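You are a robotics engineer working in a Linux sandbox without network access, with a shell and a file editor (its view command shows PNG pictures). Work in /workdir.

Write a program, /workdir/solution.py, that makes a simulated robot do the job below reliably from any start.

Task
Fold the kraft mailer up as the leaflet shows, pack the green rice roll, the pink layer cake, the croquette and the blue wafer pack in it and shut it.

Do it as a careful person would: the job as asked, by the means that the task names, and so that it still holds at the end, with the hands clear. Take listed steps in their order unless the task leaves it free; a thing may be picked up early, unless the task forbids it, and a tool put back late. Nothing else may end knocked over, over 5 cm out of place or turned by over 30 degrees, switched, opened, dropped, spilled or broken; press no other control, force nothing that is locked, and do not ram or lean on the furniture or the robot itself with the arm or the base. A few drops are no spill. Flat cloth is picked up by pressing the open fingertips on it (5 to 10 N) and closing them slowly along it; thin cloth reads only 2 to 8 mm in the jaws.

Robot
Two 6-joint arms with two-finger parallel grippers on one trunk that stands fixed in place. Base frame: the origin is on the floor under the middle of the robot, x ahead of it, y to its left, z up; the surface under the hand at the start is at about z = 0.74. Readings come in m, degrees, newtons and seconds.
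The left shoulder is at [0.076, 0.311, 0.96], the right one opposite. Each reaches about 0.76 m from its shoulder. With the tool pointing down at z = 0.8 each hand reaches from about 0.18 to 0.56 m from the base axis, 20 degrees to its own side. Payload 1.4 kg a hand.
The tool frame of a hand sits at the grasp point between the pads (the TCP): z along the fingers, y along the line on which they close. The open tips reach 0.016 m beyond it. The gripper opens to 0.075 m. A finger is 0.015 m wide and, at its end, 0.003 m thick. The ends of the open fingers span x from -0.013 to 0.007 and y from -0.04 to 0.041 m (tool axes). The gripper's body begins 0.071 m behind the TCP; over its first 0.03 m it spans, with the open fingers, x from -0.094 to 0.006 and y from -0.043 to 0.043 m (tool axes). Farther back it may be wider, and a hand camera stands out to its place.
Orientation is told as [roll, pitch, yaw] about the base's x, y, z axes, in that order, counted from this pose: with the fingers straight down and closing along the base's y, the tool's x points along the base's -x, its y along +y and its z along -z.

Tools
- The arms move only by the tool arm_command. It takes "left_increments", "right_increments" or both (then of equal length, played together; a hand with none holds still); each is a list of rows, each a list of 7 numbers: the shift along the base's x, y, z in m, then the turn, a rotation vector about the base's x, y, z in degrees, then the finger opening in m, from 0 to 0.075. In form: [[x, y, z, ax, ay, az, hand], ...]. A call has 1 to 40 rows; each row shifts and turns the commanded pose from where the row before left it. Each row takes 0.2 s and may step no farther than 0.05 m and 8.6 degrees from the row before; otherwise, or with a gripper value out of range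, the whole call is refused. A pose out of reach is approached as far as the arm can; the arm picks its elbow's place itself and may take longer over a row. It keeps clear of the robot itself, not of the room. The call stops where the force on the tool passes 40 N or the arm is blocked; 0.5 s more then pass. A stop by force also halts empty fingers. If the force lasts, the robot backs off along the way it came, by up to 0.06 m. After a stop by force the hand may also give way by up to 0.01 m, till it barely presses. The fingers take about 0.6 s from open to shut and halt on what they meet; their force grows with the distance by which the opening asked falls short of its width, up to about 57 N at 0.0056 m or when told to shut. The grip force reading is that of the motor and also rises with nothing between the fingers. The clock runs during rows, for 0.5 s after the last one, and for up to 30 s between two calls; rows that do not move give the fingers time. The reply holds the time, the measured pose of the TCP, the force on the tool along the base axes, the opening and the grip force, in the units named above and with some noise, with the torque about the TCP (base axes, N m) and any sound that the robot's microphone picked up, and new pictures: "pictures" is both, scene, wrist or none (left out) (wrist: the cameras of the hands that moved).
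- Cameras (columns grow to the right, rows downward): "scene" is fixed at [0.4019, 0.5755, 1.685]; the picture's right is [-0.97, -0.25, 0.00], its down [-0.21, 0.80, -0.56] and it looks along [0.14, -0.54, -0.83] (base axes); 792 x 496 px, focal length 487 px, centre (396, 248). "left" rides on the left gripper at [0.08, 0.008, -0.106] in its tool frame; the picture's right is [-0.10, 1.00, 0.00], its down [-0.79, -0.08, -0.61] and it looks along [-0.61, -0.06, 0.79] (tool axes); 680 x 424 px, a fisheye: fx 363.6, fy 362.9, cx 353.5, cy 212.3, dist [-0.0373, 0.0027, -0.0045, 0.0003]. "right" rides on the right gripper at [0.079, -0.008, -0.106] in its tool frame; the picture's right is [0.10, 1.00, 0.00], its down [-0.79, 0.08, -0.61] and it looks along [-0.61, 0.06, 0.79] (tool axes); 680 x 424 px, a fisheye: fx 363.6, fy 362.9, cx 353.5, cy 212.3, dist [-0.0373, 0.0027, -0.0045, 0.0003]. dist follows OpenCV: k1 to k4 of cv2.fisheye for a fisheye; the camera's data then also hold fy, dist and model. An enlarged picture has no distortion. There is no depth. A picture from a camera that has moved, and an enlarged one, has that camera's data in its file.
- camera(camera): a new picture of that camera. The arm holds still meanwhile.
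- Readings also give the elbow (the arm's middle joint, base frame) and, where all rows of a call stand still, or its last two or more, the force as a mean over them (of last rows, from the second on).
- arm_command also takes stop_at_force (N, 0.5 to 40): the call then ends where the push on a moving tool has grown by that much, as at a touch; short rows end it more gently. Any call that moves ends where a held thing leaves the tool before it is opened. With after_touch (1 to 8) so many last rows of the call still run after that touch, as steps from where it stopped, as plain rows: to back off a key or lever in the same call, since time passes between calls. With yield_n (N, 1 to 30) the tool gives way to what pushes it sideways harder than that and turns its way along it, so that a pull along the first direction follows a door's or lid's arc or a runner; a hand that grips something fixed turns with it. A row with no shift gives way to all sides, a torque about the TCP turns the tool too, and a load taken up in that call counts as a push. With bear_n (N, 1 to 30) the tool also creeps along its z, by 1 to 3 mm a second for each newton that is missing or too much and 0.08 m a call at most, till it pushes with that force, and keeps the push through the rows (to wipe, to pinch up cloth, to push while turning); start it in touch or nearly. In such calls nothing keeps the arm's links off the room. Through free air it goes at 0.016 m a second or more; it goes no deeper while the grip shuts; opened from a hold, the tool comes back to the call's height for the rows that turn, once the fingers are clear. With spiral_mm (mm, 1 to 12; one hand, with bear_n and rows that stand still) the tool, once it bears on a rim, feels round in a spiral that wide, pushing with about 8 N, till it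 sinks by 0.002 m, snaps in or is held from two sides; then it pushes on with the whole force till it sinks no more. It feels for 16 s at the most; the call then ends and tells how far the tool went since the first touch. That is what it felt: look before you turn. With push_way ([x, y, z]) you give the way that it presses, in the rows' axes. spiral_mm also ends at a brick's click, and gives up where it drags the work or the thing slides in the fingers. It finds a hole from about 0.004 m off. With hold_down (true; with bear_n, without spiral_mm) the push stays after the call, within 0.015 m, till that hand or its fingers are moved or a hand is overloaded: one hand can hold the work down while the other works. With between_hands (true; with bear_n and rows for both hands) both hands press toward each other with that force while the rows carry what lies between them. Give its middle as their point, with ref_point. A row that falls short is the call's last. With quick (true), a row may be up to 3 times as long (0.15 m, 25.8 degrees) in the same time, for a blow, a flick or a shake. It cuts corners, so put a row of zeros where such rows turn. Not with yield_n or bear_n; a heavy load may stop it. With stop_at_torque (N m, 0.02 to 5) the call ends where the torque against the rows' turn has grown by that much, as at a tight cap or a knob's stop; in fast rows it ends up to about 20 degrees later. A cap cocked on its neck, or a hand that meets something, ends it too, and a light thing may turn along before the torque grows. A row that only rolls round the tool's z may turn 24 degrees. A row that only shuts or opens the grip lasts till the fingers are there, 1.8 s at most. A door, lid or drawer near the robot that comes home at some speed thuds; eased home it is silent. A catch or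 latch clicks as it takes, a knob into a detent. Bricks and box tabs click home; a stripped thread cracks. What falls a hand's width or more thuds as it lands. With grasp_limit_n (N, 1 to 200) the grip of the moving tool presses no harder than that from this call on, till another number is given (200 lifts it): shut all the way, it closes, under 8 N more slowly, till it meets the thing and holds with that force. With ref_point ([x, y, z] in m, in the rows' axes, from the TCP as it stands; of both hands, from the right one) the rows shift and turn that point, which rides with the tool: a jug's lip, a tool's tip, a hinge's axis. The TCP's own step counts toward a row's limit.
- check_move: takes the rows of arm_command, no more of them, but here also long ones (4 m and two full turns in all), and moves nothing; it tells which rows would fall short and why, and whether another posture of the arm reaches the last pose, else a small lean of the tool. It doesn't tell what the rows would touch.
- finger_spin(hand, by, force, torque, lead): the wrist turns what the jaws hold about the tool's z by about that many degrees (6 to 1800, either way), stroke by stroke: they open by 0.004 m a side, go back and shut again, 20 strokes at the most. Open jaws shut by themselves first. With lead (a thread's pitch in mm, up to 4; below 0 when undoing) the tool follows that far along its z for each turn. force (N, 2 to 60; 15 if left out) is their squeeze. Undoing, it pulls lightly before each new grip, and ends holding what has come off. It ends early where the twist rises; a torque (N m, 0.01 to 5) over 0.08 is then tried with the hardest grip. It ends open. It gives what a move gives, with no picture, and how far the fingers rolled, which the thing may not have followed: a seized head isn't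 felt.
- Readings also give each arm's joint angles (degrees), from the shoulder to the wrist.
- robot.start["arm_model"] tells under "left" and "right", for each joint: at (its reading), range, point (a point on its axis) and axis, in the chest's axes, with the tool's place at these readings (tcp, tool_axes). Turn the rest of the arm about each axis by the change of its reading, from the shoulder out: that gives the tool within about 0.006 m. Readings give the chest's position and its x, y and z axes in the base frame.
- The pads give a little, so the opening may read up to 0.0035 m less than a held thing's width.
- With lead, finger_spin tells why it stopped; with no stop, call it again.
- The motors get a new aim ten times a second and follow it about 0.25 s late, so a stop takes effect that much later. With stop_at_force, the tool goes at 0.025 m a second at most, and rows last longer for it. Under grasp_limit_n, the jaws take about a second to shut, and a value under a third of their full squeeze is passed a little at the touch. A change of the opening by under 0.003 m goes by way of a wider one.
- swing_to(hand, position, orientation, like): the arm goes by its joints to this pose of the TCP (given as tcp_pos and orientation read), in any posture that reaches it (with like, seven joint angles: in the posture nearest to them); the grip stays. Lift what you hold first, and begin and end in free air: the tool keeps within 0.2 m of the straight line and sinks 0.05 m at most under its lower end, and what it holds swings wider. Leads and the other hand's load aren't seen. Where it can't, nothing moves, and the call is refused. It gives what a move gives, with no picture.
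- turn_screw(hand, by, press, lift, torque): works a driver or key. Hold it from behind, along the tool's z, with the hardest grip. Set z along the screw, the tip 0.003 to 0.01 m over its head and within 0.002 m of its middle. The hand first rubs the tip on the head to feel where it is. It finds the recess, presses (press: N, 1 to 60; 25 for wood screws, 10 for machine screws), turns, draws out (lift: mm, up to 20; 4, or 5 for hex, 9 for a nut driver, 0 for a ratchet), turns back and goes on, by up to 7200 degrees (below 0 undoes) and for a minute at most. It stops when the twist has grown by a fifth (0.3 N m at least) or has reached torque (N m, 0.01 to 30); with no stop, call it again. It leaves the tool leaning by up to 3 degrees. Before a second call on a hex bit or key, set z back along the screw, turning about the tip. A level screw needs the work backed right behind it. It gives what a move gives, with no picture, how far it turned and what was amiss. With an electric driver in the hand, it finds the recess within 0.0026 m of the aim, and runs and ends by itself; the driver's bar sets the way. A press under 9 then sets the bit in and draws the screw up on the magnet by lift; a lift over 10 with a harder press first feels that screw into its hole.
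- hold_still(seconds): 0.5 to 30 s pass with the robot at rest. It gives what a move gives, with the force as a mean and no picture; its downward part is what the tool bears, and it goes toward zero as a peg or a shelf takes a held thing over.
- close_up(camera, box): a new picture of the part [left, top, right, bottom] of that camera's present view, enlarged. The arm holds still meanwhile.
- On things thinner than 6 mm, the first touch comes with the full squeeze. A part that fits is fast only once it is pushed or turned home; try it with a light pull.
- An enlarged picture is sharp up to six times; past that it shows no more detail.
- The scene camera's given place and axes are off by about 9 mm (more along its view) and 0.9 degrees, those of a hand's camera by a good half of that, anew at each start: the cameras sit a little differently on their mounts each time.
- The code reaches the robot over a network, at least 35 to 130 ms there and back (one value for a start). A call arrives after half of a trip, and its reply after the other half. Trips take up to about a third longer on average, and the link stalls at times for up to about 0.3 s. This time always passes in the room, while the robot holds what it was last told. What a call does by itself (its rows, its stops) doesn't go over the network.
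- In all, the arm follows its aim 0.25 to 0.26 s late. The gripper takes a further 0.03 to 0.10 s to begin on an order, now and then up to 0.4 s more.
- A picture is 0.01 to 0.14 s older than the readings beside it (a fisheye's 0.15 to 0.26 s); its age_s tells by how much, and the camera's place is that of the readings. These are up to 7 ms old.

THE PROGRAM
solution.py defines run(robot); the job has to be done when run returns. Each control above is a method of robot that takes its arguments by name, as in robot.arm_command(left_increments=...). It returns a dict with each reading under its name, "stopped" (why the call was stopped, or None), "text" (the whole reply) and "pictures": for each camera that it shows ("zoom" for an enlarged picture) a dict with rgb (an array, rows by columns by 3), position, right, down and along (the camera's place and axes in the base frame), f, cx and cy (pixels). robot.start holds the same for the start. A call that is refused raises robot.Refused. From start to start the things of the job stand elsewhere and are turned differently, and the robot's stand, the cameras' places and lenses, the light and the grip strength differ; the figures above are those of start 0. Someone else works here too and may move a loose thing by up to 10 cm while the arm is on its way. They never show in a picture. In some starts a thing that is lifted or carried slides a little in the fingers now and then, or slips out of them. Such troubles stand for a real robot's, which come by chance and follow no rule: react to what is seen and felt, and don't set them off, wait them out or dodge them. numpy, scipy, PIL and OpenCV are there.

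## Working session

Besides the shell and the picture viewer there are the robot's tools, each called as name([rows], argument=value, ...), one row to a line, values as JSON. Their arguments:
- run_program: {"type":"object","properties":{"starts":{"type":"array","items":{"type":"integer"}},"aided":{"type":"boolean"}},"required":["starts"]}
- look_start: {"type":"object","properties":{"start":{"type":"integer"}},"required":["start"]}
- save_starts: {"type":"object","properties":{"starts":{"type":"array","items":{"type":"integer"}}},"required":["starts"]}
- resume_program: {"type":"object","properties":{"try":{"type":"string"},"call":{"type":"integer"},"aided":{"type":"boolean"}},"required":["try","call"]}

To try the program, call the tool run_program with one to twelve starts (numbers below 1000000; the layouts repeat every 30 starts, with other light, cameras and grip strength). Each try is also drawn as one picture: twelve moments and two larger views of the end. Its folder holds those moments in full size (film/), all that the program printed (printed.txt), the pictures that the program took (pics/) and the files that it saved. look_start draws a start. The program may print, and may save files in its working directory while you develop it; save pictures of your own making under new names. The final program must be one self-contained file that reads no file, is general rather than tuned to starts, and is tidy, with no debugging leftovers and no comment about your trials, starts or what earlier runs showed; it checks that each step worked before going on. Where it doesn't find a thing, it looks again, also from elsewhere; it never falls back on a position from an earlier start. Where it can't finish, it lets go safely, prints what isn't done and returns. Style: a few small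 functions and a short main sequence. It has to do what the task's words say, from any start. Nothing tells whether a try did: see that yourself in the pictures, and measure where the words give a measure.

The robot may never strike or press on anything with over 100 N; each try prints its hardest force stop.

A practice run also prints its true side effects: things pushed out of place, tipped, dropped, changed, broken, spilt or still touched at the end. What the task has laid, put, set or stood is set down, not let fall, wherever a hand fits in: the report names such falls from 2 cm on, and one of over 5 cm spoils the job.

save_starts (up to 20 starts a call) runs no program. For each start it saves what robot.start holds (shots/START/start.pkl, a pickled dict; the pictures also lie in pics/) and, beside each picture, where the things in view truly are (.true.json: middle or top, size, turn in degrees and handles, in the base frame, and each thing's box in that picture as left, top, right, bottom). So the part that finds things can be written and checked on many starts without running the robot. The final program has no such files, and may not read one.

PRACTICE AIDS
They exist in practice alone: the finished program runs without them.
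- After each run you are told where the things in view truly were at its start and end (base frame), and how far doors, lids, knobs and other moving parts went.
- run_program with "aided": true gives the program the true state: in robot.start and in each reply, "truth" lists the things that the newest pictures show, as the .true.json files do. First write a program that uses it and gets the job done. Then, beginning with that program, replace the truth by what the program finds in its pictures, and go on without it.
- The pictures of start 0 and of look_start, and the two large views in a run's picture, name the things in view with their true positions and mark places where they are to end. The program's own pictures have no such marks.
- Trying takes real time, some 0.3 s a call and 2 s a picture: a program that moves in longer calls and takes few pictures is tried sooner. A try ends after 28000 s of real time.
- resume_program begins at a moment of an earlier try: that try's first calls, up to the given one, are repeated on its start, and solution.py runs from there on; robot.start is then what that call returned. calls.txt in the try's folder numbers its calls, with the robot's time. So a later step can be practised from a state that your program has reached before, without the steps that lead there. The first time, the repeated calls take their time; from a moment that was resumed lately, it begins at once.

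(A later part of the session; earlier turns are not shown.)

```bash
cd /workdir; cat src/d_rig.py; cat dev.py
```

```text
# ---------------------------------------------------------------- moving

class Hand:
    """One arm's readings and the pose that it was last told."""
    LAG = np.radians([0.18, 0.45, 0.42, 0.35, 0.22, 0.22])
    STIFFNESS = np.array([80.0, 80.0, 80.0, 40.0, 12.0, 15.0])
    push = np.zeros(3)

    def __init__(self, name, belief, reply):
        self.name, self.belief, self.chain = name, belief, belief.chains[name]
        self.sense = np.zeros(6)
        self.read(reply)
        self.told_opening = float(np.clip(self.opening, 0, 0.075))
        self.settle()

    def read(self, reply):
        self.q = np.radians(reply[self.name + '_joint angles'])[Chain.JOINTS]
        self.tcp = np.array(reply[self.name + '_tcp_pos'])
        self.tool = Rotation.from_euler('xyz', reply[self.name + '_orientation'], degrees=True).as_matrix() @ DOWN
        self.force = np.array(reply[self.name + '_wrist_force'])
        self.opening = reply[self.name + '_gripper_width']

    def settle(self):
        """Take it that the arm has been told to stay where it is."""
        self.told, self.push = (self.tcp, self.tool), np.zeros(3)
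        self.aim = self.pose()
        self.aim_q = self.q + self.belief.joint_error(self.name, self.posture())

    def posture(self):
        return np.array([self.q, self.sense])

    def pose(self):
        """Where the point between the fingertips truly is, and the tool's axes."""
        R, t = self.belief.correction(self.name, self.posture())
        return R @ (self.tcp + TIP * self.tool[:, 2]) + t, R @ self.tool

    def reaches(self, tip, R, stretch=0.495):
        """Whether the arm takes this pose with some play left in its joints and the wrist no farther out than so."""
        q, miss = self.chain.inverse(tip - TIP * R[:, 2], R, self.chain.zero)
        points = self.chain.forward(q)[2]
        spare = np.minimum(q - self.chain.limits[:, 0], self.chain.limits[:, 1] - q).min()
        return miss < 1e-3 and spare > 0.07 and np.linalg.norm(points[3] - points[1]) < stretch

    def within_reach(self, tip, R):
        """These axes, leaned towards the shoulder as far as the arm needs to reach tip with a bent elbow."""
        across = np.cross(UP, self.chain.points[1] - tip)
        leaned = (spin(across, lean) @ R for lean in range(0, 60, 3))
        return next((axes for axes in leaned if self.reaches(tip, axes, 0.475)), R)

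    def steer(self, tip, R, push):
        """The TCP pose to ask for so that the fingertips truly come to tip and push there with a force."""
        q, miss = self.chain.inverse(tip - TIP * R[:, 2], R, self.aim_q)
        if miss > 0.08:
            raise Failed(f'the {self.name} hand cannot reach where it is needed')
        self.sense = np.clip(self.sense + (q - self.aim_q) / np.radians(0.25), -1, 1)
        self.aim, self.aim_q, self.push = (tip, R), q, push
        self.miss = miss  #D
        lean = push @ self.chain.jacobian(q, tip)[:3] / self.STIFFNESS
        q = q - self.belief.joint_error(self.name, np.array([q, self.sense])) + self.sense * self.LAG + lean
        return self.chain.forward(np.clip(q, *self.chain.limits.T))[:2]

    def row(self, tip, R, opening, push):
        """The row of arm_command that takes the hand there from where it was last told to be."""
        p, R = self.steer(tip, R, push)
        shift, angle = p - self.told[0], np.degrees(rotvec(R @ self.told[1].T))
        cut = min(1.0, 0.049 / (np.linalg.norm(shift) + 1e-9), 8.5 / (np.linalg.norm(angle) + 1e-9))
        self.told = (self.told[0] + cut * shift, turn(np.radians(cut * angle)) @ self.told[1])
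        self.told_opening = float(np.clip(opening, 0, 0.075))
        return [*map(float, cut * shift), *map(float, cut * angle), self.told_opening]


class Rig:
    """The robot, moved by where its fingertips are truly to go."""
    clicks = 0

    def __init__(self, robot):
        self.robot = robot
        start = robot.start
        self.belief = Belief({h: Chain(start['arm_model'][h], np.array(start['chest position'])) for h in HANDS})
        self.hands = {h: Hand(h, self.belief, start) for h in HANDS}
        self.holds = {}
        self.room = (-0.3, 0.3)
        self.lid_hand, self.front_hand = HANDS

    def station(self, half, reach):
        """The x, y and bearing of the place nearest the robot's middle that has so much free table to each side."""
        right, left = self.room
        half = min(half, (left - right) / 2)
        y = np.clip(0.0, right + half, left - half)
        return reach - y * y, y, 95 * y

    def wait(self, seconds):
        self.take(self.robot.hold_still(seconds=seconds))

    def take(self, reply):
        for hand in self.hands.values():
            hand.read(reply)
        self.reply = reply  #D
        self.clicks += sum(line.count('click') for line in reply['text'].split('\n') if line.startswith('heard'))
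        return reply

    def picture(self, camera):
        picture = dict(self.robot.camera(camera=camera)['pictures'][camera], camera=camera)
        if camera in HANDS:
            picture['posture'] = self.hands[camera].posture()
        return picture

    def plan(self, goals, speed, turning):
        """The rows, played together, that lead each named hand straight to its (tip, axes, opening, push)."""
        legs, count = {}, 1
        for name, goal in goals.items():
            hand = self.hands[name]
            tip, R, opening, push = (*goal, np.zeros(3))[:4]
            tip, R = hand.aim[0] if tip is None else tip, hand.aim[1] if R is None else R
            swing = rotvec(R @ hand.aim[1].T)
            shift = tip - TIP * R[:, 2] - hand.aim[0] + TIP * hand.aim[1][:, 2]
            count = max(count, np.linalg.norm(shift) / speed, np.degrees(np.linalg.norm(swing)) / turning,
                        np.linalg.norm(push - hand.push) / 5.0)
            legs[name] = (*hand.aim, hand.told_opening, hand.push, tip, swing,
                          hand.told_opening if opening is None else opening, push)
        return [{name: self.hands[name].row(tip0 + s * (tip - tip0), turn(s * swing) @ R0,
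                                            opening0 + s * (opening - opening0), push0 + s * (push - push0))
                 for name, (tip0, R0, opening0, push0, tip, swing, opening, push) in legs.items()}
                for s in np.linspace(0, 1, 1 + int(np.ceil(count - 1e-6)))[1:]]

    def move(self, paths, speed=0.03, turning=7.5, rest=0, **options):
        """Lead each named hand through its list of (tip, axes, opening, push); None keeps what it had.

        The lists are played together. speed and turning are the most for one row.
        """
        rows, legs, before = [], [], {name: dict(vars(self.hands[name])) for name in paths}
        try:
            for k in range(max(len(path) for path in paths.values())):
                rows += self.plan({name: path[min(k, len(path) - 1)] for name, path in paths.items()}, speed, turning)
                legs += [k] * (len(rows) - len(legs))
        except Failed:
            for name in paths:
                vars(self.hands[name]).update(before[name])
            raise
        rows += [{name: [0.0] * 6 + row[6:] for name, row in rows[-1].items()}] * rest
        for first in range(0, len(rows), 40):
            chunk = {name + '_increments': [row[name] for row in rows[first:first + 40]] for name in paths}
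            reply = self.take(self.robot.arm_command(**chunk, pictures='none', **options))
            if reply['stopped']:
                last = min(first + int(re.search(r'row (\d+)|$', reply['stopped']).group(1) or 1), len(legs)) - 1
                self.halted({name: row[6] for name, row in rows[last].items()})
                if 'left the tool' not in reply['stopped']:
                    raise Failed('a hand was stopped on its way')
                return self.move({name: path[min(legs[last], len(path) - 1):] for name, path in paths.items()},
                                 speed, turning, rest, **options)
            if 'out of reach' in reply['text']:
                for name in paths:
                    self.hands[name].settle()

    def halted(self, openings):
        """Take it that both arms stay where they are, with these finger openings."""
        for name, hand in self.hands.items():
            hand.told_opening = openings.get(name, hand.told_opening)
            hand.settle()

    def travel(self, goals):
        """Go straight through free air to a (tip, axes, opening) each, turning the way that the joints allow."""
        paths = {}
        for name, (tip, R, opening) in goals.items():
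            hand = self.hands[name]
            q = hand.chain.inverse(tip - TIP * R[:, 2], R, hand.chain.zero)[0]
            count = 1 + int(np.abs(q - hand.aim_q).max() / np.radians(60))
            paths[name] = [(hand.aim[0] + s * (tip - hand.aim[0]), hand.chain.forward(hand.aim_q + s * (q - hand.aim_q))[1],
                            opening) for s in np.arange(1, count) / count] + [(tip, R, opening)]
        self.move(paths, speed=0.045)

    def look(self, *cameras, mm=2.0, unsure=()):
        """Bring the belief up to date with new pictures, and return the mailer as it now is."""
        self.belief.loosen(mm, mm / 2)
        self.belief.update([self.picture(camera) for camera in cameras], unsure)
        return self.belief.card()

    def park(self, *names):
        """Raise hands beside the mailer, with their cameras on it."""
        y = self.belief.card().origin[1]
        self.travel({name: (np.array([0.36, y + SIDE[name] * 0.25, 0.95]), tool_axes(UP, SIDE[name] * LEFT), 0.075)
                     for name in names})

    def press_on(self, name, point, axes, force):
        """Set a hand's shut fingertips down on a point and keep them pressing there."""
        self.travel({name: (point + UP * 0.1, axes, 0.0)})
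        self.move({name: [(point + UP * 0.012, None, None)]}, speed=0.045)
        self.move({name: [(point - UP * 0.006, None, None)]}, speed=0.004)
        self.move({name: [(point, None, None, -force * UP)]})

    def lift_off(self, name, height=0.1):
        tip = self.hands[name].pose()[0]
        self.move({name: [(tip, None, None), (tip + UP * height, None, None)]}, speed=0.04)

    def riding(self, name, panel):
        """A function that gives, for any state of the mailer, the hand's pose if it keeps its place on a panel."""
        card, k, (tip, axes) = self.belief.card(), NAMES.index(panel), self.hands[name].aim
        tip, axes = (tip - card.t[k]) @ card.R[k], card.R[k].T @ axes
        return lambda card: (card.R[k] @ tip + card.t[k], card.R[k] @ axes, 0.0)
"""loads the parts of the program into one namespace"""
import glob as _g
for _f in sorted(_g.glob('/workdir/src/*.py')):
    exec(compile(open(_f).read(),_f,'exec'),globals())
np.set_printoptions(precision=1,suppress=True,linewidth=220)
def tag(r,name,key=None):
    p=dict(r['pictures'][key or name],camera=name)
    if name in HANDS: p['q']=np.radians(r[name+'_joint angles'])[Chain.JOINTS]
    return p
def toolR(o): return Rotation.from_euler('xyz',o,degrees=True).as_matrix()@DOWN
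def overlay(bel,pic,trace=True):
    im=pic['rgb'].copy(); cam,_=bel.camera(pic); card=bel.card()
    P,_,_=card.rim(); d=P-cam['position']; L=np.linalg.norm(d,axis=1)
    vis=card.hit(cam['position'],d/L[:,None])[1]>L-0.003
    for a in project(cam,P[vis&(d@cam['along']>0.02)]): cv2.circle(im,(int(a[0]),int(a[1])),1,(255,0,0),-1)
    if trace and (getattr(bel,'trace',None) or {}).get(pic['camera']):
        for a,g in zip(*bel.trace[pic['camera']][1:]): cv2.circle(im,(int(a[0]),int(a[1])),1,(0,255,0) if g else (255,255,0),-1)
    return im
import pickle,os,time
from PIL import Image
class Proxy:
    """counts calls, keeps replies and the truth, saves the state for resuming"""
    def __init__(s,robot): s.r=robot; s.start=robot.start; s.n=0; s.truth={}; s.seen={}; s.Refused=robot.Refused; s.rig=None; s.note(robot.start)
    def note(s,r):
        if r.get('pictures') and r.get('truth'):
            s.seen={t['name'].replace('kraft mailer ',''):t for t in r['truth']}; s.truth.update(s.seen)
    def __getattr__(s,k):
        if k.startswith('__'): raise AttributeError(k)
        def f(**kw):
            r=getattr(s.r,k)(**kw); s.n+=1; s.note(r)
            os.makedirs('rec',exist_ok=True); pickle.dump(dict(r,call=k,kw=kw),open(f'rec/{s.n:04d}.pkl','wb'))
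            odd=[l for l in r['text'].split('\n') if not l.startswith(('stops so far','clock','left_','right_','left joints','right joints','chest'))]
            if k not in('camera','close_up') and ([l for l in odd if not l.startswith('hardest press')] or r['stopped']): log('  !',s.n,(r['stopped'] or '')[:90],' | '.join(l for l in odd if not l.startswith(('hardest press','stopped in')))[:130])
            return r
        return f
def checkpoint(rig,name=''):
    px=rig.robot; rig.robot=None; os.makedirs('ck',exist_ok=True)
    pickle.dump((rig,px.n,px.truth),open(f'ck/{px.n}.pkl','wb')); rig.robot=px
    if name: print('== ck',px.n,name,'t=%.0f'%rig.reply['clock'])
def begin(robot,resume=None):
    px=Proxy(robot)
    if resume:
        rig,px.n,px.truth=pickle.load(open(_g.glob(f'/workdir/runs/{resume[0]:03d}_*/ck/{resume[1]}.pkl')[0],'rb')); rig.robot=px
        return rig
    return Rig(px)
def short(n): return ''.join(w[0] for w in n.split())
TRUE={'front wall':'front','back wall':'back','lid':'lid','tuck flap':'tuck'}
for _s,_S in (('left','L'),('right','R')):
    for _a,_b in (('front ear','front ear'),('back ear','back ear'),('outer wall','outer'),('wall top','top'),('inner wall','inner'),('lid wing','wing')): TRUE[f'{_s} {_a}']=f'{_b} {_S}'
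def ang(rig):
    s=rig.robot.seen; m=s.get('kraft mailer',{})
    print('    T',m.get('centre'),m.get('yaw'),m.get('tilt'),{TRUE[n]:t['now'] for n,t in s.items() if 'now' in t and abs(t['now'])>0.5})
def adopt(rig,place=False):
    """copy the true crease angles (and place) into the belief"""
    b=rig.belief
    for n,t in rig.robot.seen.items():
        if 'now' in t: b.expect(TRUE[n],t['now'],0.3)
def hold(card,yaw,*tilts):
    """tool down with the camera towards azimuth yaw of the box frame, then tilted about box axes"""
    R=spin(UP,yaw-180)@DOWN
    for ax,d in tilts: R=spin({'u':[1,0,0],'v':[0,1,0],'z':UP}[ax],d)@R
    return card.axes@R
def say(rig,h,tag=''):
    H=rig.hands[h]; c=rig.belief.card(); p,R=H.pose()
    print(rig.robot.n,tag,h[0],'tip',c.local(p),'aim',c.local(H.aim[0]),'rot',np.degrees(rotvec(R@H.aim[1].T))@c.axes,'F',H.force@c.axes,'w %.1f'%(1000*H.opening),'MISS %.3f'%H.miss if getattr(H,'miss',0)>1e-3 else '')
def see(rig,cam,use=True):
    p=rig.picture(cam); rig.belief.trace=None
    if use=='truth': adopt(rig)
    n=rig.belief.update(p) if use else 0
    os.makedirs('ov',exist_ok=True); Image.fromarray(overlay(rig.belief,p)).save(f'ov/{rig.robot.n:04d}_{cam}.png'); checkpoint(rig)
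    return p
def quickstart(robot):
    rig=begin(robot); b=rig.belief; m=rig.robot.truth['kraft mailer']
    b.x[54:57]=[*m['centre'][:2],np.radians(m['yaw'])]; b.loosen(1,0.3)
    b.update(dict(robot.start['pictures']['scene'],camera='scene'))
    rig.move({h:[(np.array([0.36,s*0.16,0.9]),spin(UP,-s*35)@DOWN,0.075)] for h,s in (('left',1),('right',-1))},rest=1)
    for h in HANDS:
        p=rig.picture(h); H=rig.hands[h]
        print(h,b.calibrate_mount(p,H.tcp,H.tool,H.opening),b.update(p))
    return rig
def zoom(rig,h,side=0,half=30):
    H=rig.hands[h]; x=353.5+side*(H.opening/2+0.0016)/0.142*363+(-6 if h=='left' else 6); y=170
    return rig.robot.close_up(camera=h,box=[int(x-half*1.6),int(y-half),int(x+half*1.6),int(y+half)])
def retruth(rig,cam):
    """look, and put the card where the truth says (mm rounding only)"""
    see(rig,cam,False); adopt(rig); ang(rig)
def line(rig,h,*names,tag=''):
    H=rig.hands[h]; c=rig.belief.card(); p,R=H.pose(); s=rig.robot.seen; inv={v:k for k,v in TRUE.items()}; m=s.get('kraft mailer',{})
    print(rig.robot.n,tag,c.local(p),'F',(H.force@c.axes).round(),[s.get(inv[n],{}).get('now') for n in names],m.get('centre'),m.get('yaw'))
def reach(rig,h,tip,R):
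    H=rig.hands[h]; q,m=H.chain.inverse(tip-TIP*R[:,2],R,H.aim_q); _,_,P,_=H.chain.forward(q)
    return 'miss %.3f q %s wrist-dist %.3f'%(m,np.degrees(q).round(),np.linalg.norm(P[3]-P[1]))
_move=Rig.move
def _ckmove(self,*a,**k):
    if isinstance(self.robot,Proxy) and hasattr(self,'reply'): checkpoint(self)
    return _move(self,*a,**k)
Rig.move=_ckmove
_picture=Rig.picture
def _ckpicture(self,*a,**k):
    if isinstance(self.robot,Proxy) and hasattr(self,'reply'): checkpoint(self)
    return _picture(self,*a,**k)
Rig.picture=_ckpicture
def est(rig): c=rig.belief.card(); print('    E',c.origin[:2]*1000,round(c.yaw,1),{k:round(v) for k,v in c.angle.items() if abs(v)>2})
def park(rig,name): rig.travel({name:(np.array([0.36,SIDE[name]*0.25,0.95]),tool_axes(UP,SIDE[name]*LEFT),0.075)})

# ---- harness for whole runs
import traceback
def log(*a):
    with open('log.txt','a') as f: print(*a,file=f)
def state(rig):
    c=rig.belief.card(); s=rig.robot.seen; m=s.get('kraft mailer'); out=[]
    out.append('E(%.0f,%.0f,%.0f)'%(*c.origin[:2]*1000,c.yaw))
    if m: out.append('T-E(%.0f,%.0f,%.0f)'%(*(np.array(m['centre'][:2])-c.origin[:2])*1000,wrap(m['yaw']-c.yaw))+(' tilt%s'%m['tilt'] if m.get('tilt') else ''))
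    T={TRUE[n]:t['now'] for n,t in s.items() if 'now' in t}; last=rig.__dict__.setdefault('last',{})
    for n in CREASES:
        t=T.get(n); e=c.angle[n]
        if t is not None and (abs(t-last.get(n,0))>2.5 or abs(t-e)>7): out.append('%s %.0f/%.0f'%(short(n) if ' ' in n else n,t,e)); last[n]=t
    return ' '.join(out)
_update=Belief.update
CUR=[None]
def _logupdate(self,pictures,unsure=()):
    self.trace={}; rig=CUR[0]
    if rig is not None:
        os.makedirs('bp',exist_ok=True); pickle.dump((self,pictures,unsure,rig.robot.truth),open(f'bp/{rig.robot.n:04d}.pkl','wb'))
    _update(self,pictures,unsure)
    if rig is not None:
        a,b,j=self.overlap; ov='%.2f'%a+('>%.2f JUMP '%b+str({k:round(v) for k,v in zip(['x','y','yaw']+CREASES,j*([1000]*2+[57.3]*17)) if v}) if j.any() else '')
        os.makedirs('ov',exist_ok=True); ns=[]
        for p in pictures:
            t=self.trace.get(p['camera']); ns.append(p['camera'][0]+str(int(t[2].sum()) if t else 0))
            Image.fromarray(overlay(self,p)).save(f'ov/{rig.robot.n:04d}_{p["camera"]}.jpg',quality=88)
        log(rig.robot.n,*ns,ov,state(rig))
Belief.update=_logupdate
PEEK=[True]
def peek(rig,name,*more):
    if not PEEK[0]: return
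    p=rig.picture('scene'); H=rig.hands[name]; c=rig.belief.card()
    os.makedirs('ov',exist_ok=True); Image.fromarray(overlay(rig.belief,p,False)).save(f'ov/{rig.robot.n:04d}_peek.jpg',quality=88)
    log(rig.robot.n,'peek',state(rig),'| tip',c.local(H.pose()[0]).round(),'aim',c.local(H.aim[0]).round(),'F',(H.force@c.axes).round(),*more)
_steer=Hand.steer
def _logsteer(self,*a):
    r=_steer(self,*a)
    if self.miss>0.003 and CUR[0] is not None and getattr(self,'told_miss',None)!=CUR[0].robot.n:
        self.told_miss=CUR[0].robot.n; log('  MISS',CUR[0].robot.n,self.name,'%.3f'%self.miss,np.degrees(self.aim_q).round())
    return r
Hand.steer=_logsteer
def whole(robot,resume=None,last=None,peeks=True):
    """resume=(run,start,step name)"""
    PEEK[0]=peeks; names=[s.__name__ for s in STEPS]; first=0
    if resume:
        px=Proxy(robot); rig,px.n,px.truth=pickle.load(open(_g.glob(f'/workdir/runs/{resume[0]:03d}_start{resume[1]}/ck/{resume[2]}.pkl')[0],'rb')); rig.robot=px; first=names.index(resume[2])
    else: rig=begin(robot)
    CUR[0]=rig
    for step in STEPS[first:names.index(last)+1 if last else None]:
        px=rig.robot; rig.robot=None; os.makedirs('ck',exist_ok=True); pickle.dump((rig,px.n,px.truth),open(f'ck/{step.__name__}.pkl','wb')); rig.robot=px
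        log('==',step.__name__,px.n)
        try:
            e=attempt(rig,step)
            if e: log('FAILED',e); print('FAILED',step.__name__,e); return
        except Exception: log(traceback.format_exc()); print('ERROR',step.__name__,traceback.format_exc()[-300:]); return
    log('== end',rig.robot.n); print('DONE')
Rig.move=_move; Rig.picture=_picture
```

```bash
cd /workdir; cat src/e_find.py src/f_flat.py src/g_walls.py
```

```text
# ---------------------------------------------------------------- finding things

CELL = 0.004
GRID = np.stack(np.meshgrid(np.arange(0.1, 0.85, CELL), np.arange(-0.72, 0.66, CELL), TABLE, indexing='ij'), -1)[:, :, 0]


def from_above(cam, image, z=TABLE):
    """A picture laid out on the grid of the table, zero where it does not reach."""
    points = GRID + UP * (z - TABLE)
    return sample(image, project(cam, points)) * (unit(points - cam['position']) @ cam['along'] > 0.4)


def blank_rings():
    """A band just inside and one just outside the flat blank's outline, centred on the base panel."""
    size = int(0.32 / CELL)
    mask = np.zeros((2 * size + 1, 2 * size + 1), np.uint8)
    for _, _, _, outline in PANELS.values():
        cv2.fillPoly(mask, [np.round(np.array(outline)[:, ::-1] / 1000 / CELL + size).astype(np.int32)], 1)
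    disc = cv2.getStructuringElement(cv2.MORPH_ELLIPSE, (11, 11))
    return (mask - cv2.erode(mask, disc)).astype(np.float32), (cv2.dilate(mask, disc) - mask).astype(np.float32)


def find_blank(belief, pictures):
    """The place at which the flat blank best fits all pictures."""
    maps = []
    for picture in pictures:
        cam, (warm, light) = belief.camera(picture)[0], warmth(picture['rgb'])
        maps.append([from_above(cam, (test & (light > 50)).astype(np.float32)) for test in (warm > 0.09, warm < -0.01)])
    rings, best = blank_rings(), (0.0, None)
    size = len(rings[0])
    for yaw in range(-180, 180, 4):
        warp = cv2.getRotationMatrix2D((size // 2, size // 2), yaw, 1.0)
        inner, outer = (cv2.warpAffine(ring, warp, (size, size)) / ring.sum() for ring in rings)
        total = 0.0
        for kraft, blue in maps:
            fit = (cv2.filter2D(kraft, -1, inner - 0.5 * outer, borderType=cv2.BORDER_CONSTANT)
                   + cv2.filter2D(blue, -1, outer - inner, borderType=cv2.BORDER_CONSTANT)) / 2
            total = total + cv2.dilate(fit, np.ones((7, 7))) + 0.2 * fit
        if total.max() > best[0]:
            best = (total.max(), [*GRID[np.unravel_index(total.argmax(), total.shape)][:2], np.radians(yaw)])
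    return best[1]


def free_table(belief, pictures):
    """The x of the table's near edge, and the y at which the room round the blank ends to the right and left."""
    card = belief.card()
    flat = np.clip(((GRID - card.origin) @ card.axes)[..., :2] * 2000 + 600, 0, 1199).astype(int)
    blank = (PANEL_MAP[flat[..., 1], flat[..., 0]] >= 0).astype(np.uint8)
    near, around = (cv2.dilate(blank, np.ones((n, n))) > 0 for n in (7, 21))
    table, taken = np.zeros(blank.shape, bool), np.zeros(blank.shape, np.uint8)
    for picture in pictures:
        cam = belief.camera(picture)[0]
        warm, light = (from_above(cam, image) for image in warmth(picture['rgb']))
        bare = around & ~near & (warm < -0.01) & (light > 70)
        if bare.sum() > 50:
            lit = light > 0.65 * np.median(light[bare])
            table |= lit & (warm < 0.6 * np.median(warm[bare]))
            taken |= lit & (warm > 0.4 * np.median(warm[bare])) & ~near
    x, y = GRID[..., 0], GRID[..., 1]
    rows = cv2.erode((table & (np.abs(y) < 0.45)).astype(np.uint8), np.ones((7, 7))).sum(1) > 10
    edge = x[rows.argmax(), 0] - 3 * CELL
    taken = cv2.morphologyEx(taken & ~table, cv2.MORPH_OPEN, np.ones((5, 5))) > 0
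    taken &= (x > edge + 0.03) & (x < min(edge + 0.4, 0.62))
    middle = card.at(*HUB, 0)[1]
    return edge, y[taken & (y < middle)].max(initial=-0.4), y[taken & (y > middle)].min(initial=0.4)


# ---------------------------------------------------------------- the flat blank

def survey(rig, middle, calibrate=False):
    """Look at the flat blank from above with both hands and the scene camera."""
    rig.move({name: [(np.array([0.38, 0.5 * middle + side * 0.27, 0.97]), tool_axes(UP, side * LEFT), 0.075)]
              for name, side in SIDE.items()}, speed=0.045, rest=1)
    pictures = [rig.picture(camera) for camera in (*HANDS, 'scene')]
    belief = rig.belief
    for picture, hand in zip(pictures, rig.hands.values()):
        if calibrate:
            belief.calibrate_mount(picture, hand.tcp, hand.tool, hand.opening)
    belief.x[belief.CARD][:3] = find_blank(belief, pictures)
    belief.loosen(12, 3)
    belief.update(pictures)
    return pictures


def drag(rig, shift, angle, force=10.0):
    """Press on the blank with both hands, and slide and turn it under them."""
    hub = rig.belief.card().at(*HUB, 1.6)
    shift, angle = shift / 0.72, angle / 0.72 + np.clip(angle, -6, 6)
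    above, landing, slide = {}, {}, {}
    for name, side in SIDE.items():
        way = np.array([hub + s * shift + spin(UP, (s - 0.5) * angle) @ LEFT * side * 0.085
                        for s in np.linspace(0, 1, 5)])
        way = np.vstack([way, way[-1] + 0.016 * unit(way[-1] - way[-2])])
        axes = [rig.hands[name].within_reach(p, tool_axes(leaning(side * LEFT, 10), -AHEAD)) for p in way]
        above[name] = [(way[0] + UP * z, axes[0], 0.0) for z in (0.05, 0.012)]
        landing[name] = [(way[0] - UP * 0.006, None, None)]
        slide[name] = [(way[0], None, None, -force * UP)] + [
            (p, R, None, force * (0.42 * ahead - UP)) for p, R, ahead in zip(way, axes, unit(np.gradient(way, axis=0)))]
    rig.move(above, speed=0.045)
    rig.move(landing, speed=0.004)
    rig.move(slide, speed=0.015)
    rig.move({name: [(hand.pose()[0], None, None), (hand.pose()[0] + UP * 0.05, None, None)]
              for name, hand in rig.hands.items()})


def lay_out(rig):
    """Bring the blank between the trays, with its front wall towards one hand and its lid towards the other."""
    edge, *rig.room = free_table(rig.belief, survey(rig, 0.0, calibrate=True))
    rig.belief.table_edge = edge
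    x, middle, bearing = rig.station(0.245, 0.38)
    side = 1 if middle + 0.03 * rig.belief.card().axes[0, 0] > 0 else -1
    rig.lid_hand, rig.front_hand = HANDS[::side]
    yaw = bearing - 90 + 90 * side
    log('table', round(edge, 3), np.round(rig.room, 3).tolist(), round(middle, 3), side)  #D
    for _ in range(12):
        card = rig.belief.card()
        angle = wrap(yaw - card.yaw)
        y = rig.station(0.28, 0.38)[1] if abs(angle) > 50 else middle - 0.03 * side
        shift = np.array([max(x, edge + 0.1), y, TABLE]) - card.at(*HUB, 0)
        log('off', 1000 * shift, round(angle, 1))  #D
        if abs(angle) < 8 and np.linalg.norm(shift) < 0.02:
            return
        most = 50 if np.linalg.norm(shift) < 0.06 else 15
        drag(rig, shift * min(1.0, 0.09 / np.linalg.norm(shift)), np.clip(angle, -most, most))
        survey(rig, middle)
    raise Failed('the blank could not be slid into place')


# ---------------------------------------------------------------- front and back wall

class Hinge:
    """Places and directions about a crease whose flap points `out` when flat and `up` when folded square."""

    def __init__(self, point, out, up=UP):
        self.point, self.out, self.up = point, out, up

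    def way(self, degrees):
        return self.out * np.cos(np.radians(degrees)) + self.up * np.sin(np.radians(degrees))

    def at(self, degrees, lever, behind=0.0):
        """The place so many mm from the crease along a flap at this angle, and so many behind the flap."""
        return self.point + (lever * self.way(degrees) + behind * self.way(degrees - 90)) / 1000


def scoop(rig, name, hinge, length, angle):
    """Catch the edge of a flap that lies flat with one finger's pad, and raise the flap by an angle."""
    hand, gap, force = rig.hands[name], 0.04, 10.0

    def pad(point, lean, push=np.zeros(3)):
        axes = tool_axes(leaning(hinge.out, lean), np.cross(UP, hinge.out) * SIDE[name])
        return point - hinge.way(-lean) * gap / 2, axes, gap, push

    def beside(off, z, forward=0.0, down=0.0):
        return pad(hinge.at(0, length + off, -z), 5, -forward * hinge.out - down * UP)

    rig.move({name: [beside(12, 80), beside(12, 12)]}, speed=0.045)
    for _ in range(8):
        rig.move({name: [beside(8, 10), beside(8, 5), beside(8, 1), beside(8, -1, 0, 2), beside(6, -1, 2, 4),
                         beside(2, -1, 4, 4), beside(-2, -1, 5, 4), beside(-2, -1, 7, 4), beside(0, -1, force, 4)]})
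        before = hand.pose()[0]
        rig.move({name: [beside(0, 4, force), beside(0, 9, force)]})
        flown = (before - hand.pose()[0]) @ hinge.out
        log('scoop', round(1000 * flown))  #D
        if flown < 0.01:
            break
    first = np.degrees(10 / length)
    rig.move({name: [pad(hinge.at(first, length), 35, -force * hinge.out)]
              + [pad(hinge.at(a, length - 15), 38, hinge.way(a + 90) * 150 / length - 2 * hinge.out)
                 for a in np.linspace(2 * first, angle, 5)]}, speed=0.02)
    rig.wait(3)
    rig.move({name: [pad(hinge.at(angle - 15, length - 15), 38), pad(hinge.at(angle - 20, length + 25), 38)]})


def sweep(rig, name, hinge, stations):
    """Push a wall round its crease with the shut fingers, through stations of angle, lever and lean."""
    path = []
    for a, b in zip(stations, stations[1:]):
        for angle, lever, lean in np.linspace(a, b, 2 + int(abs(b[0] - a[0]) / 10))[bool(path):]:
            axes = tool_axes(leaning(hinge.out, lean), np.cross(UP, hinge.out) * SIDE[name])
            push = hinge.way(angle + 90) * np.interp(angle, [20, 60, 135], [0, 130, 190]) / lever
            path.append((hinge.at(angle, lever, 3), axes, 0.0, push))
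    rig.move({name: path}, speed=0.025)


class Hold:
    """One hand's pinch on a panel, by which it bends that panel's creases and holds or moves the whole box.

    The point and the directions of the wrist and of the hand camera are given in the flat blank.
    """

    def __init__(self, rig, name, panel, point, wrist, camera, clear=70):
        self.rig, self.name, self.panel, self.clear = rig, name, panel, clear
        self.point, self.wrist, self.camera = np.r_[point, 0.0][:3], unit([*wrist, 0]), unit([*camera, 0])

    def pose(self, card, off=0.0):
        R = card.R[NAMES.index(self.panel)]
        return card.on(self.panel, *(self.point + off * self.wrist)), tool_axes(R @ self.wrist, R @ self.camera)

    def take(self):
        """Pinch the panel, unless the hand has it already."""
        if self.rig.holds.get(self.name) != self.panel:
            card = self.rig.belief.card()
            self.rig.travel({self.name: (*self.pose(card, self.clear), 0.04)})
            self.rig.move({self.name: [(*self.pose(card), 0.04)]}, speed=0.02)
            self.shut()
        return self

    def shut(self):
        self.rig.move({self.name: [(None, None, 0.02), (None, None, 0.01), (None, None, 0.0)]}, rest=2)
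        self.rig.holds[self.name] = self.panel

    def lead(self, end, lift=0.0, force=3.0):
        """Move the hand as its panel moves when the mailer goes over to another state."""
        belief, pose = self.rig.belief, self.rig.riding(self.name, self.panel)
        path = [(*pose(Card(state)), -force * UP) for state in np.linspace(belief.x[belief.CARD], end, 7)]
        lifted = [(tip + UP * lift, axes, 0.0) for tip, axes, _, _ in path] if lift else path[1:-1]
        self.rig.move({self.name: lifted + path[-1:]}, speed=0.02, turning=6)

    def bend(self, angles, force=3.0):
        belief = self.rig.belief
        end = belief.x.copy()
        end[[belief.index(crease) for crease in angles]] = np.radians(list(angles.values()))
        self.lead(end[belief.CARD], force=force)
        for crease, angle in angles.items():
            belief.expect(crease, angle, 3)
        belief.loosen(3, 1.5)

    def carry(self, x, y, yaw):
        belief = self.rig.belief
        end = belief.x[belief.CARD].copy()
        end[:3] = x, y, end[2] + np.radians(wrap(yaw - np.degrees(end[2])))
        self.lead(end, lift=0.012)
        belief.x[belief.CARD] = end
        belief.loosen(5, 3)

    def roll(self, degrees, force=3.0):
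        """Tip the box by so much about its edge on this hand's side."""
        card = self.rig.belief.card()
        (tip, axes), edge = self.rig.hands[self.name].aim, card.at(-SIDE[self.name] * 92, 0, 0)
        R = spin(card.way(0, -SIDE[self.name]), degrees)
        self.rig.move({self.name: [(edge + R @ (tip - edge), R @ axes, 0.0, -force * UP)]}, turning=4)

    def release(self):
        tip, axes = self.rig.hands[self.name].aim
        self.rig.holds[self.name] = None
        self.rig.move({self.name: [(None, None, width) for width in (0.004, 0.008, 0.014, 0.022, 0.03)]
                       + [(tip - (self.clear + 10) / 1000 * axes[:, 2], None, None)]})
        self.rig.belief.loosen(3, 1.5)


def front_hold(rig, name):
    u = -SIDE[name]
    return Hold(rig, name, 'front', (u * 66, -100), (u * 0.47, -1), (u, 0))


def flatten_front(rig, name, force):
    """With the outer finger of the hand that pinches it, press the front wall nearly flat and let it rise again."""
    card, gap = rig.belief.card(), 0.04
    hinge = Hinge(card.at(-SIDE[name] * 66, -58, 0.8), card.way(0, -1))
    axes = tool_axes(slanted(card, name, 27, 25), card.way(-SIDE[name], 0))
    across = axes[:, 1] * np.sign(axes[:, 1] @ card.way(0, 1)) * gap / 2

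    def pad(angle, push):
        return hinge.at(angle, 48, 2) + across, axes, gap, push * hinge.way(angle + 90)

    rig.move({name: [pad(88, 0), pad(100, 2), pad(115, 3), pad(130, 4), pad(145, 8), pad(155, force - 2), pad(163, force)]},
             speed=0.015)
    rig.wait(8)
    peek(rig, name)  #D
    rig.move({name: [pad(145, 4), pad(130, 0), pad(115, 0), pad(100, 0), pad(90, 0), pad(80, 0), pad(70, 0)]})
    rig.belief.expect('front', 90, 6)
    for side in 'LR':
        rig.belief.expect('front ear ' + side, -28, 12)
    rig.belief.loosen(3, 1.5)


def lift_flap(rig, name, crease, u, length, angle, least):
    """Scoop up the front or back wall until it stays raised by at least so much."""
    card, v = rig.look(name), PANELS[crease][2][1]
    for _ in range(4):
        if card.angle[crease] < least:
            scoop(rig, name, Hinge(card.at(u, v * 58, 0.8), card.way(0, v)), length, angle)
            rig.belief.expect(crease, least, 12)
            card = rig.look(name, unsure=[crease])
    if card.angle[crease] < least:
        raise Failed(f'the {crease} wall could not be lifted off the table')


def crease_front(rig):
    """While one hand holds the base down, the other lifts the front wall off the table."""
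    card, name, holder, side = rig.belief.card(), rig.front_hand, rig.lid_hand, SIDE[rig.lid_hand]
    rig.press_on(holder, card.at(30 * side, 15, 1.6), tool_axes(leaning(card.way(0, 1), 45), card.way(-side, 0)), 20)
    lift_flap(rig, name, 'front', 30 * side, 61, 74, 25)
    rig.move({name: [(card.at(30 * side, -130, 90), None, None)]})
    rig.lift_off(holder)


def raise_back(rig):
    """While one hand holds the base down, the other bends the back wall over until it will stay upright."""
    card, name, holder, side = rig.belief.card(), rig.lid_hand, rig.front_hand, SIDE[rig.lid_hand]
    rig.travel({name: (card.at(0, 300, 90), tool_axes(leaning(card.way(0, 1), 5), card.way(-side, 0)), 0.04)})
    rig.press_on(holder, card.at(0, -28, 1.6), tool_axes(leaning(card.way(0, -1), 45), card.way(-side, 0)), 20)
    lift_flap(rig, name, 'back', 0, 232.7, 60, 9)
    card = rig.belief.card()
    hinge, now = Hinge(card.at(0, 58, 0.8), card.way(0, 1)), card.angle['back']
    under = max(4, now - 10)
    sweep(rig, name, hinge, [(now + 13, 260, 55), (under, 255, 55), (under + 2, 210, 55), (max(under, 55), 210, 55),
                             (70, 170, 55), (75, 45, 50), (120, 45, 30), (170, 45, 20)])
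    rig.wait(12)
    peek(rig, name)  #D
    sweep(rig, name, hinge, [(170, 45, 20), (70, 45, 35), (55, 80, 45)])
    for crease, angle in (('back', 85), ('lid', 0), ('back ear L', -6), ('back ear R', -6)):
        rig.belief.expect(crease, angle, 6)
    rig.move({name: [(card.at(0, 200, 120), None, None)]}, speed=0.045)
    rig.travel({name: (card.at(-60 * side, 290, 240), tool_axes(UP, side * LEFT), 0.075)})
    rig.lift_off(holder, 0.05)
    if rig.look(*HANDS, unsure=['back']).angle['back'] < 70:
        raise Failed('the back wall did not stay up')


def turn_round(rig):
    """Hand the mailer on by its front wall from one hand to the other, so that this wall faces the robot."""
    first, second, side = rig.front_hand, rig.lid_hand, SIDE[rig.lid_hand]
    x, y, bearing = rig.station(0.25, 0.42)
    yaw = bearing - 90
    if abs(wrap(rig.belief.card().yaw - yaw)) > 30:
        hold = Hold(rig, first, 'front', (40 * side, -100), (0, -1), (-side, 0)).take()
        hold.bend({'front': 88})
        rig.wait(4)
        hold.bend({'front': 78})
        hold.carry(x + 0.015, y, yaw + 15 * side)
        rig.look(second)
        hold.bend({'front': 56})
        hold.release()
        rig.belief.expect('front', 50, 8)
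        rig.park(first)
        if abs(wrap(rig.look(*HANDS, mm=6, unsure=['front', 'back']).yaw - yaw)) > 30:
            raise Failed('the mailer could not be turned round')
    hold = front_hold(rig, second).take()
    hold.bend({'front': 90})
    hold.carry(x, y, yaw)
    if not rig.look(first, unsure=['front', 'back']).near(x, y, yaw):
        raise Failed('the mailer could not be turned round')


def raise_front(rig):
    """Bend the front wall so far that it stands upright by itself, and take hold of it again."""
    name, holder, side = rig.lid_hand, rig.front_hand, SIDE[rig.lid_hand]
    hold = front_hold(rig, name).take()
    hold.bend({'front': 90})
    card = rig.belief.card()
    rig.press_on(holder, card.at(118 * side, 12, 1.6), tool_axes(slanted(card, holder, 35, 10), card.way(side, 0)), 15)
    for force in (15, 19, 23):
        flatten_front(rig, name, force)
        card = rig.look(name)
        rig.move({name: [(*hold.pose(card), 0.04)]})
        hold.shut()
        hold.bend({'front': 90})
        if card.angle['front'] > 86:
            break
    rig.lift_off(holder)
    rig.park(holder)
    if card.angle['front'] < 80:
        raise Failed('the front wall did not stay up')
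```

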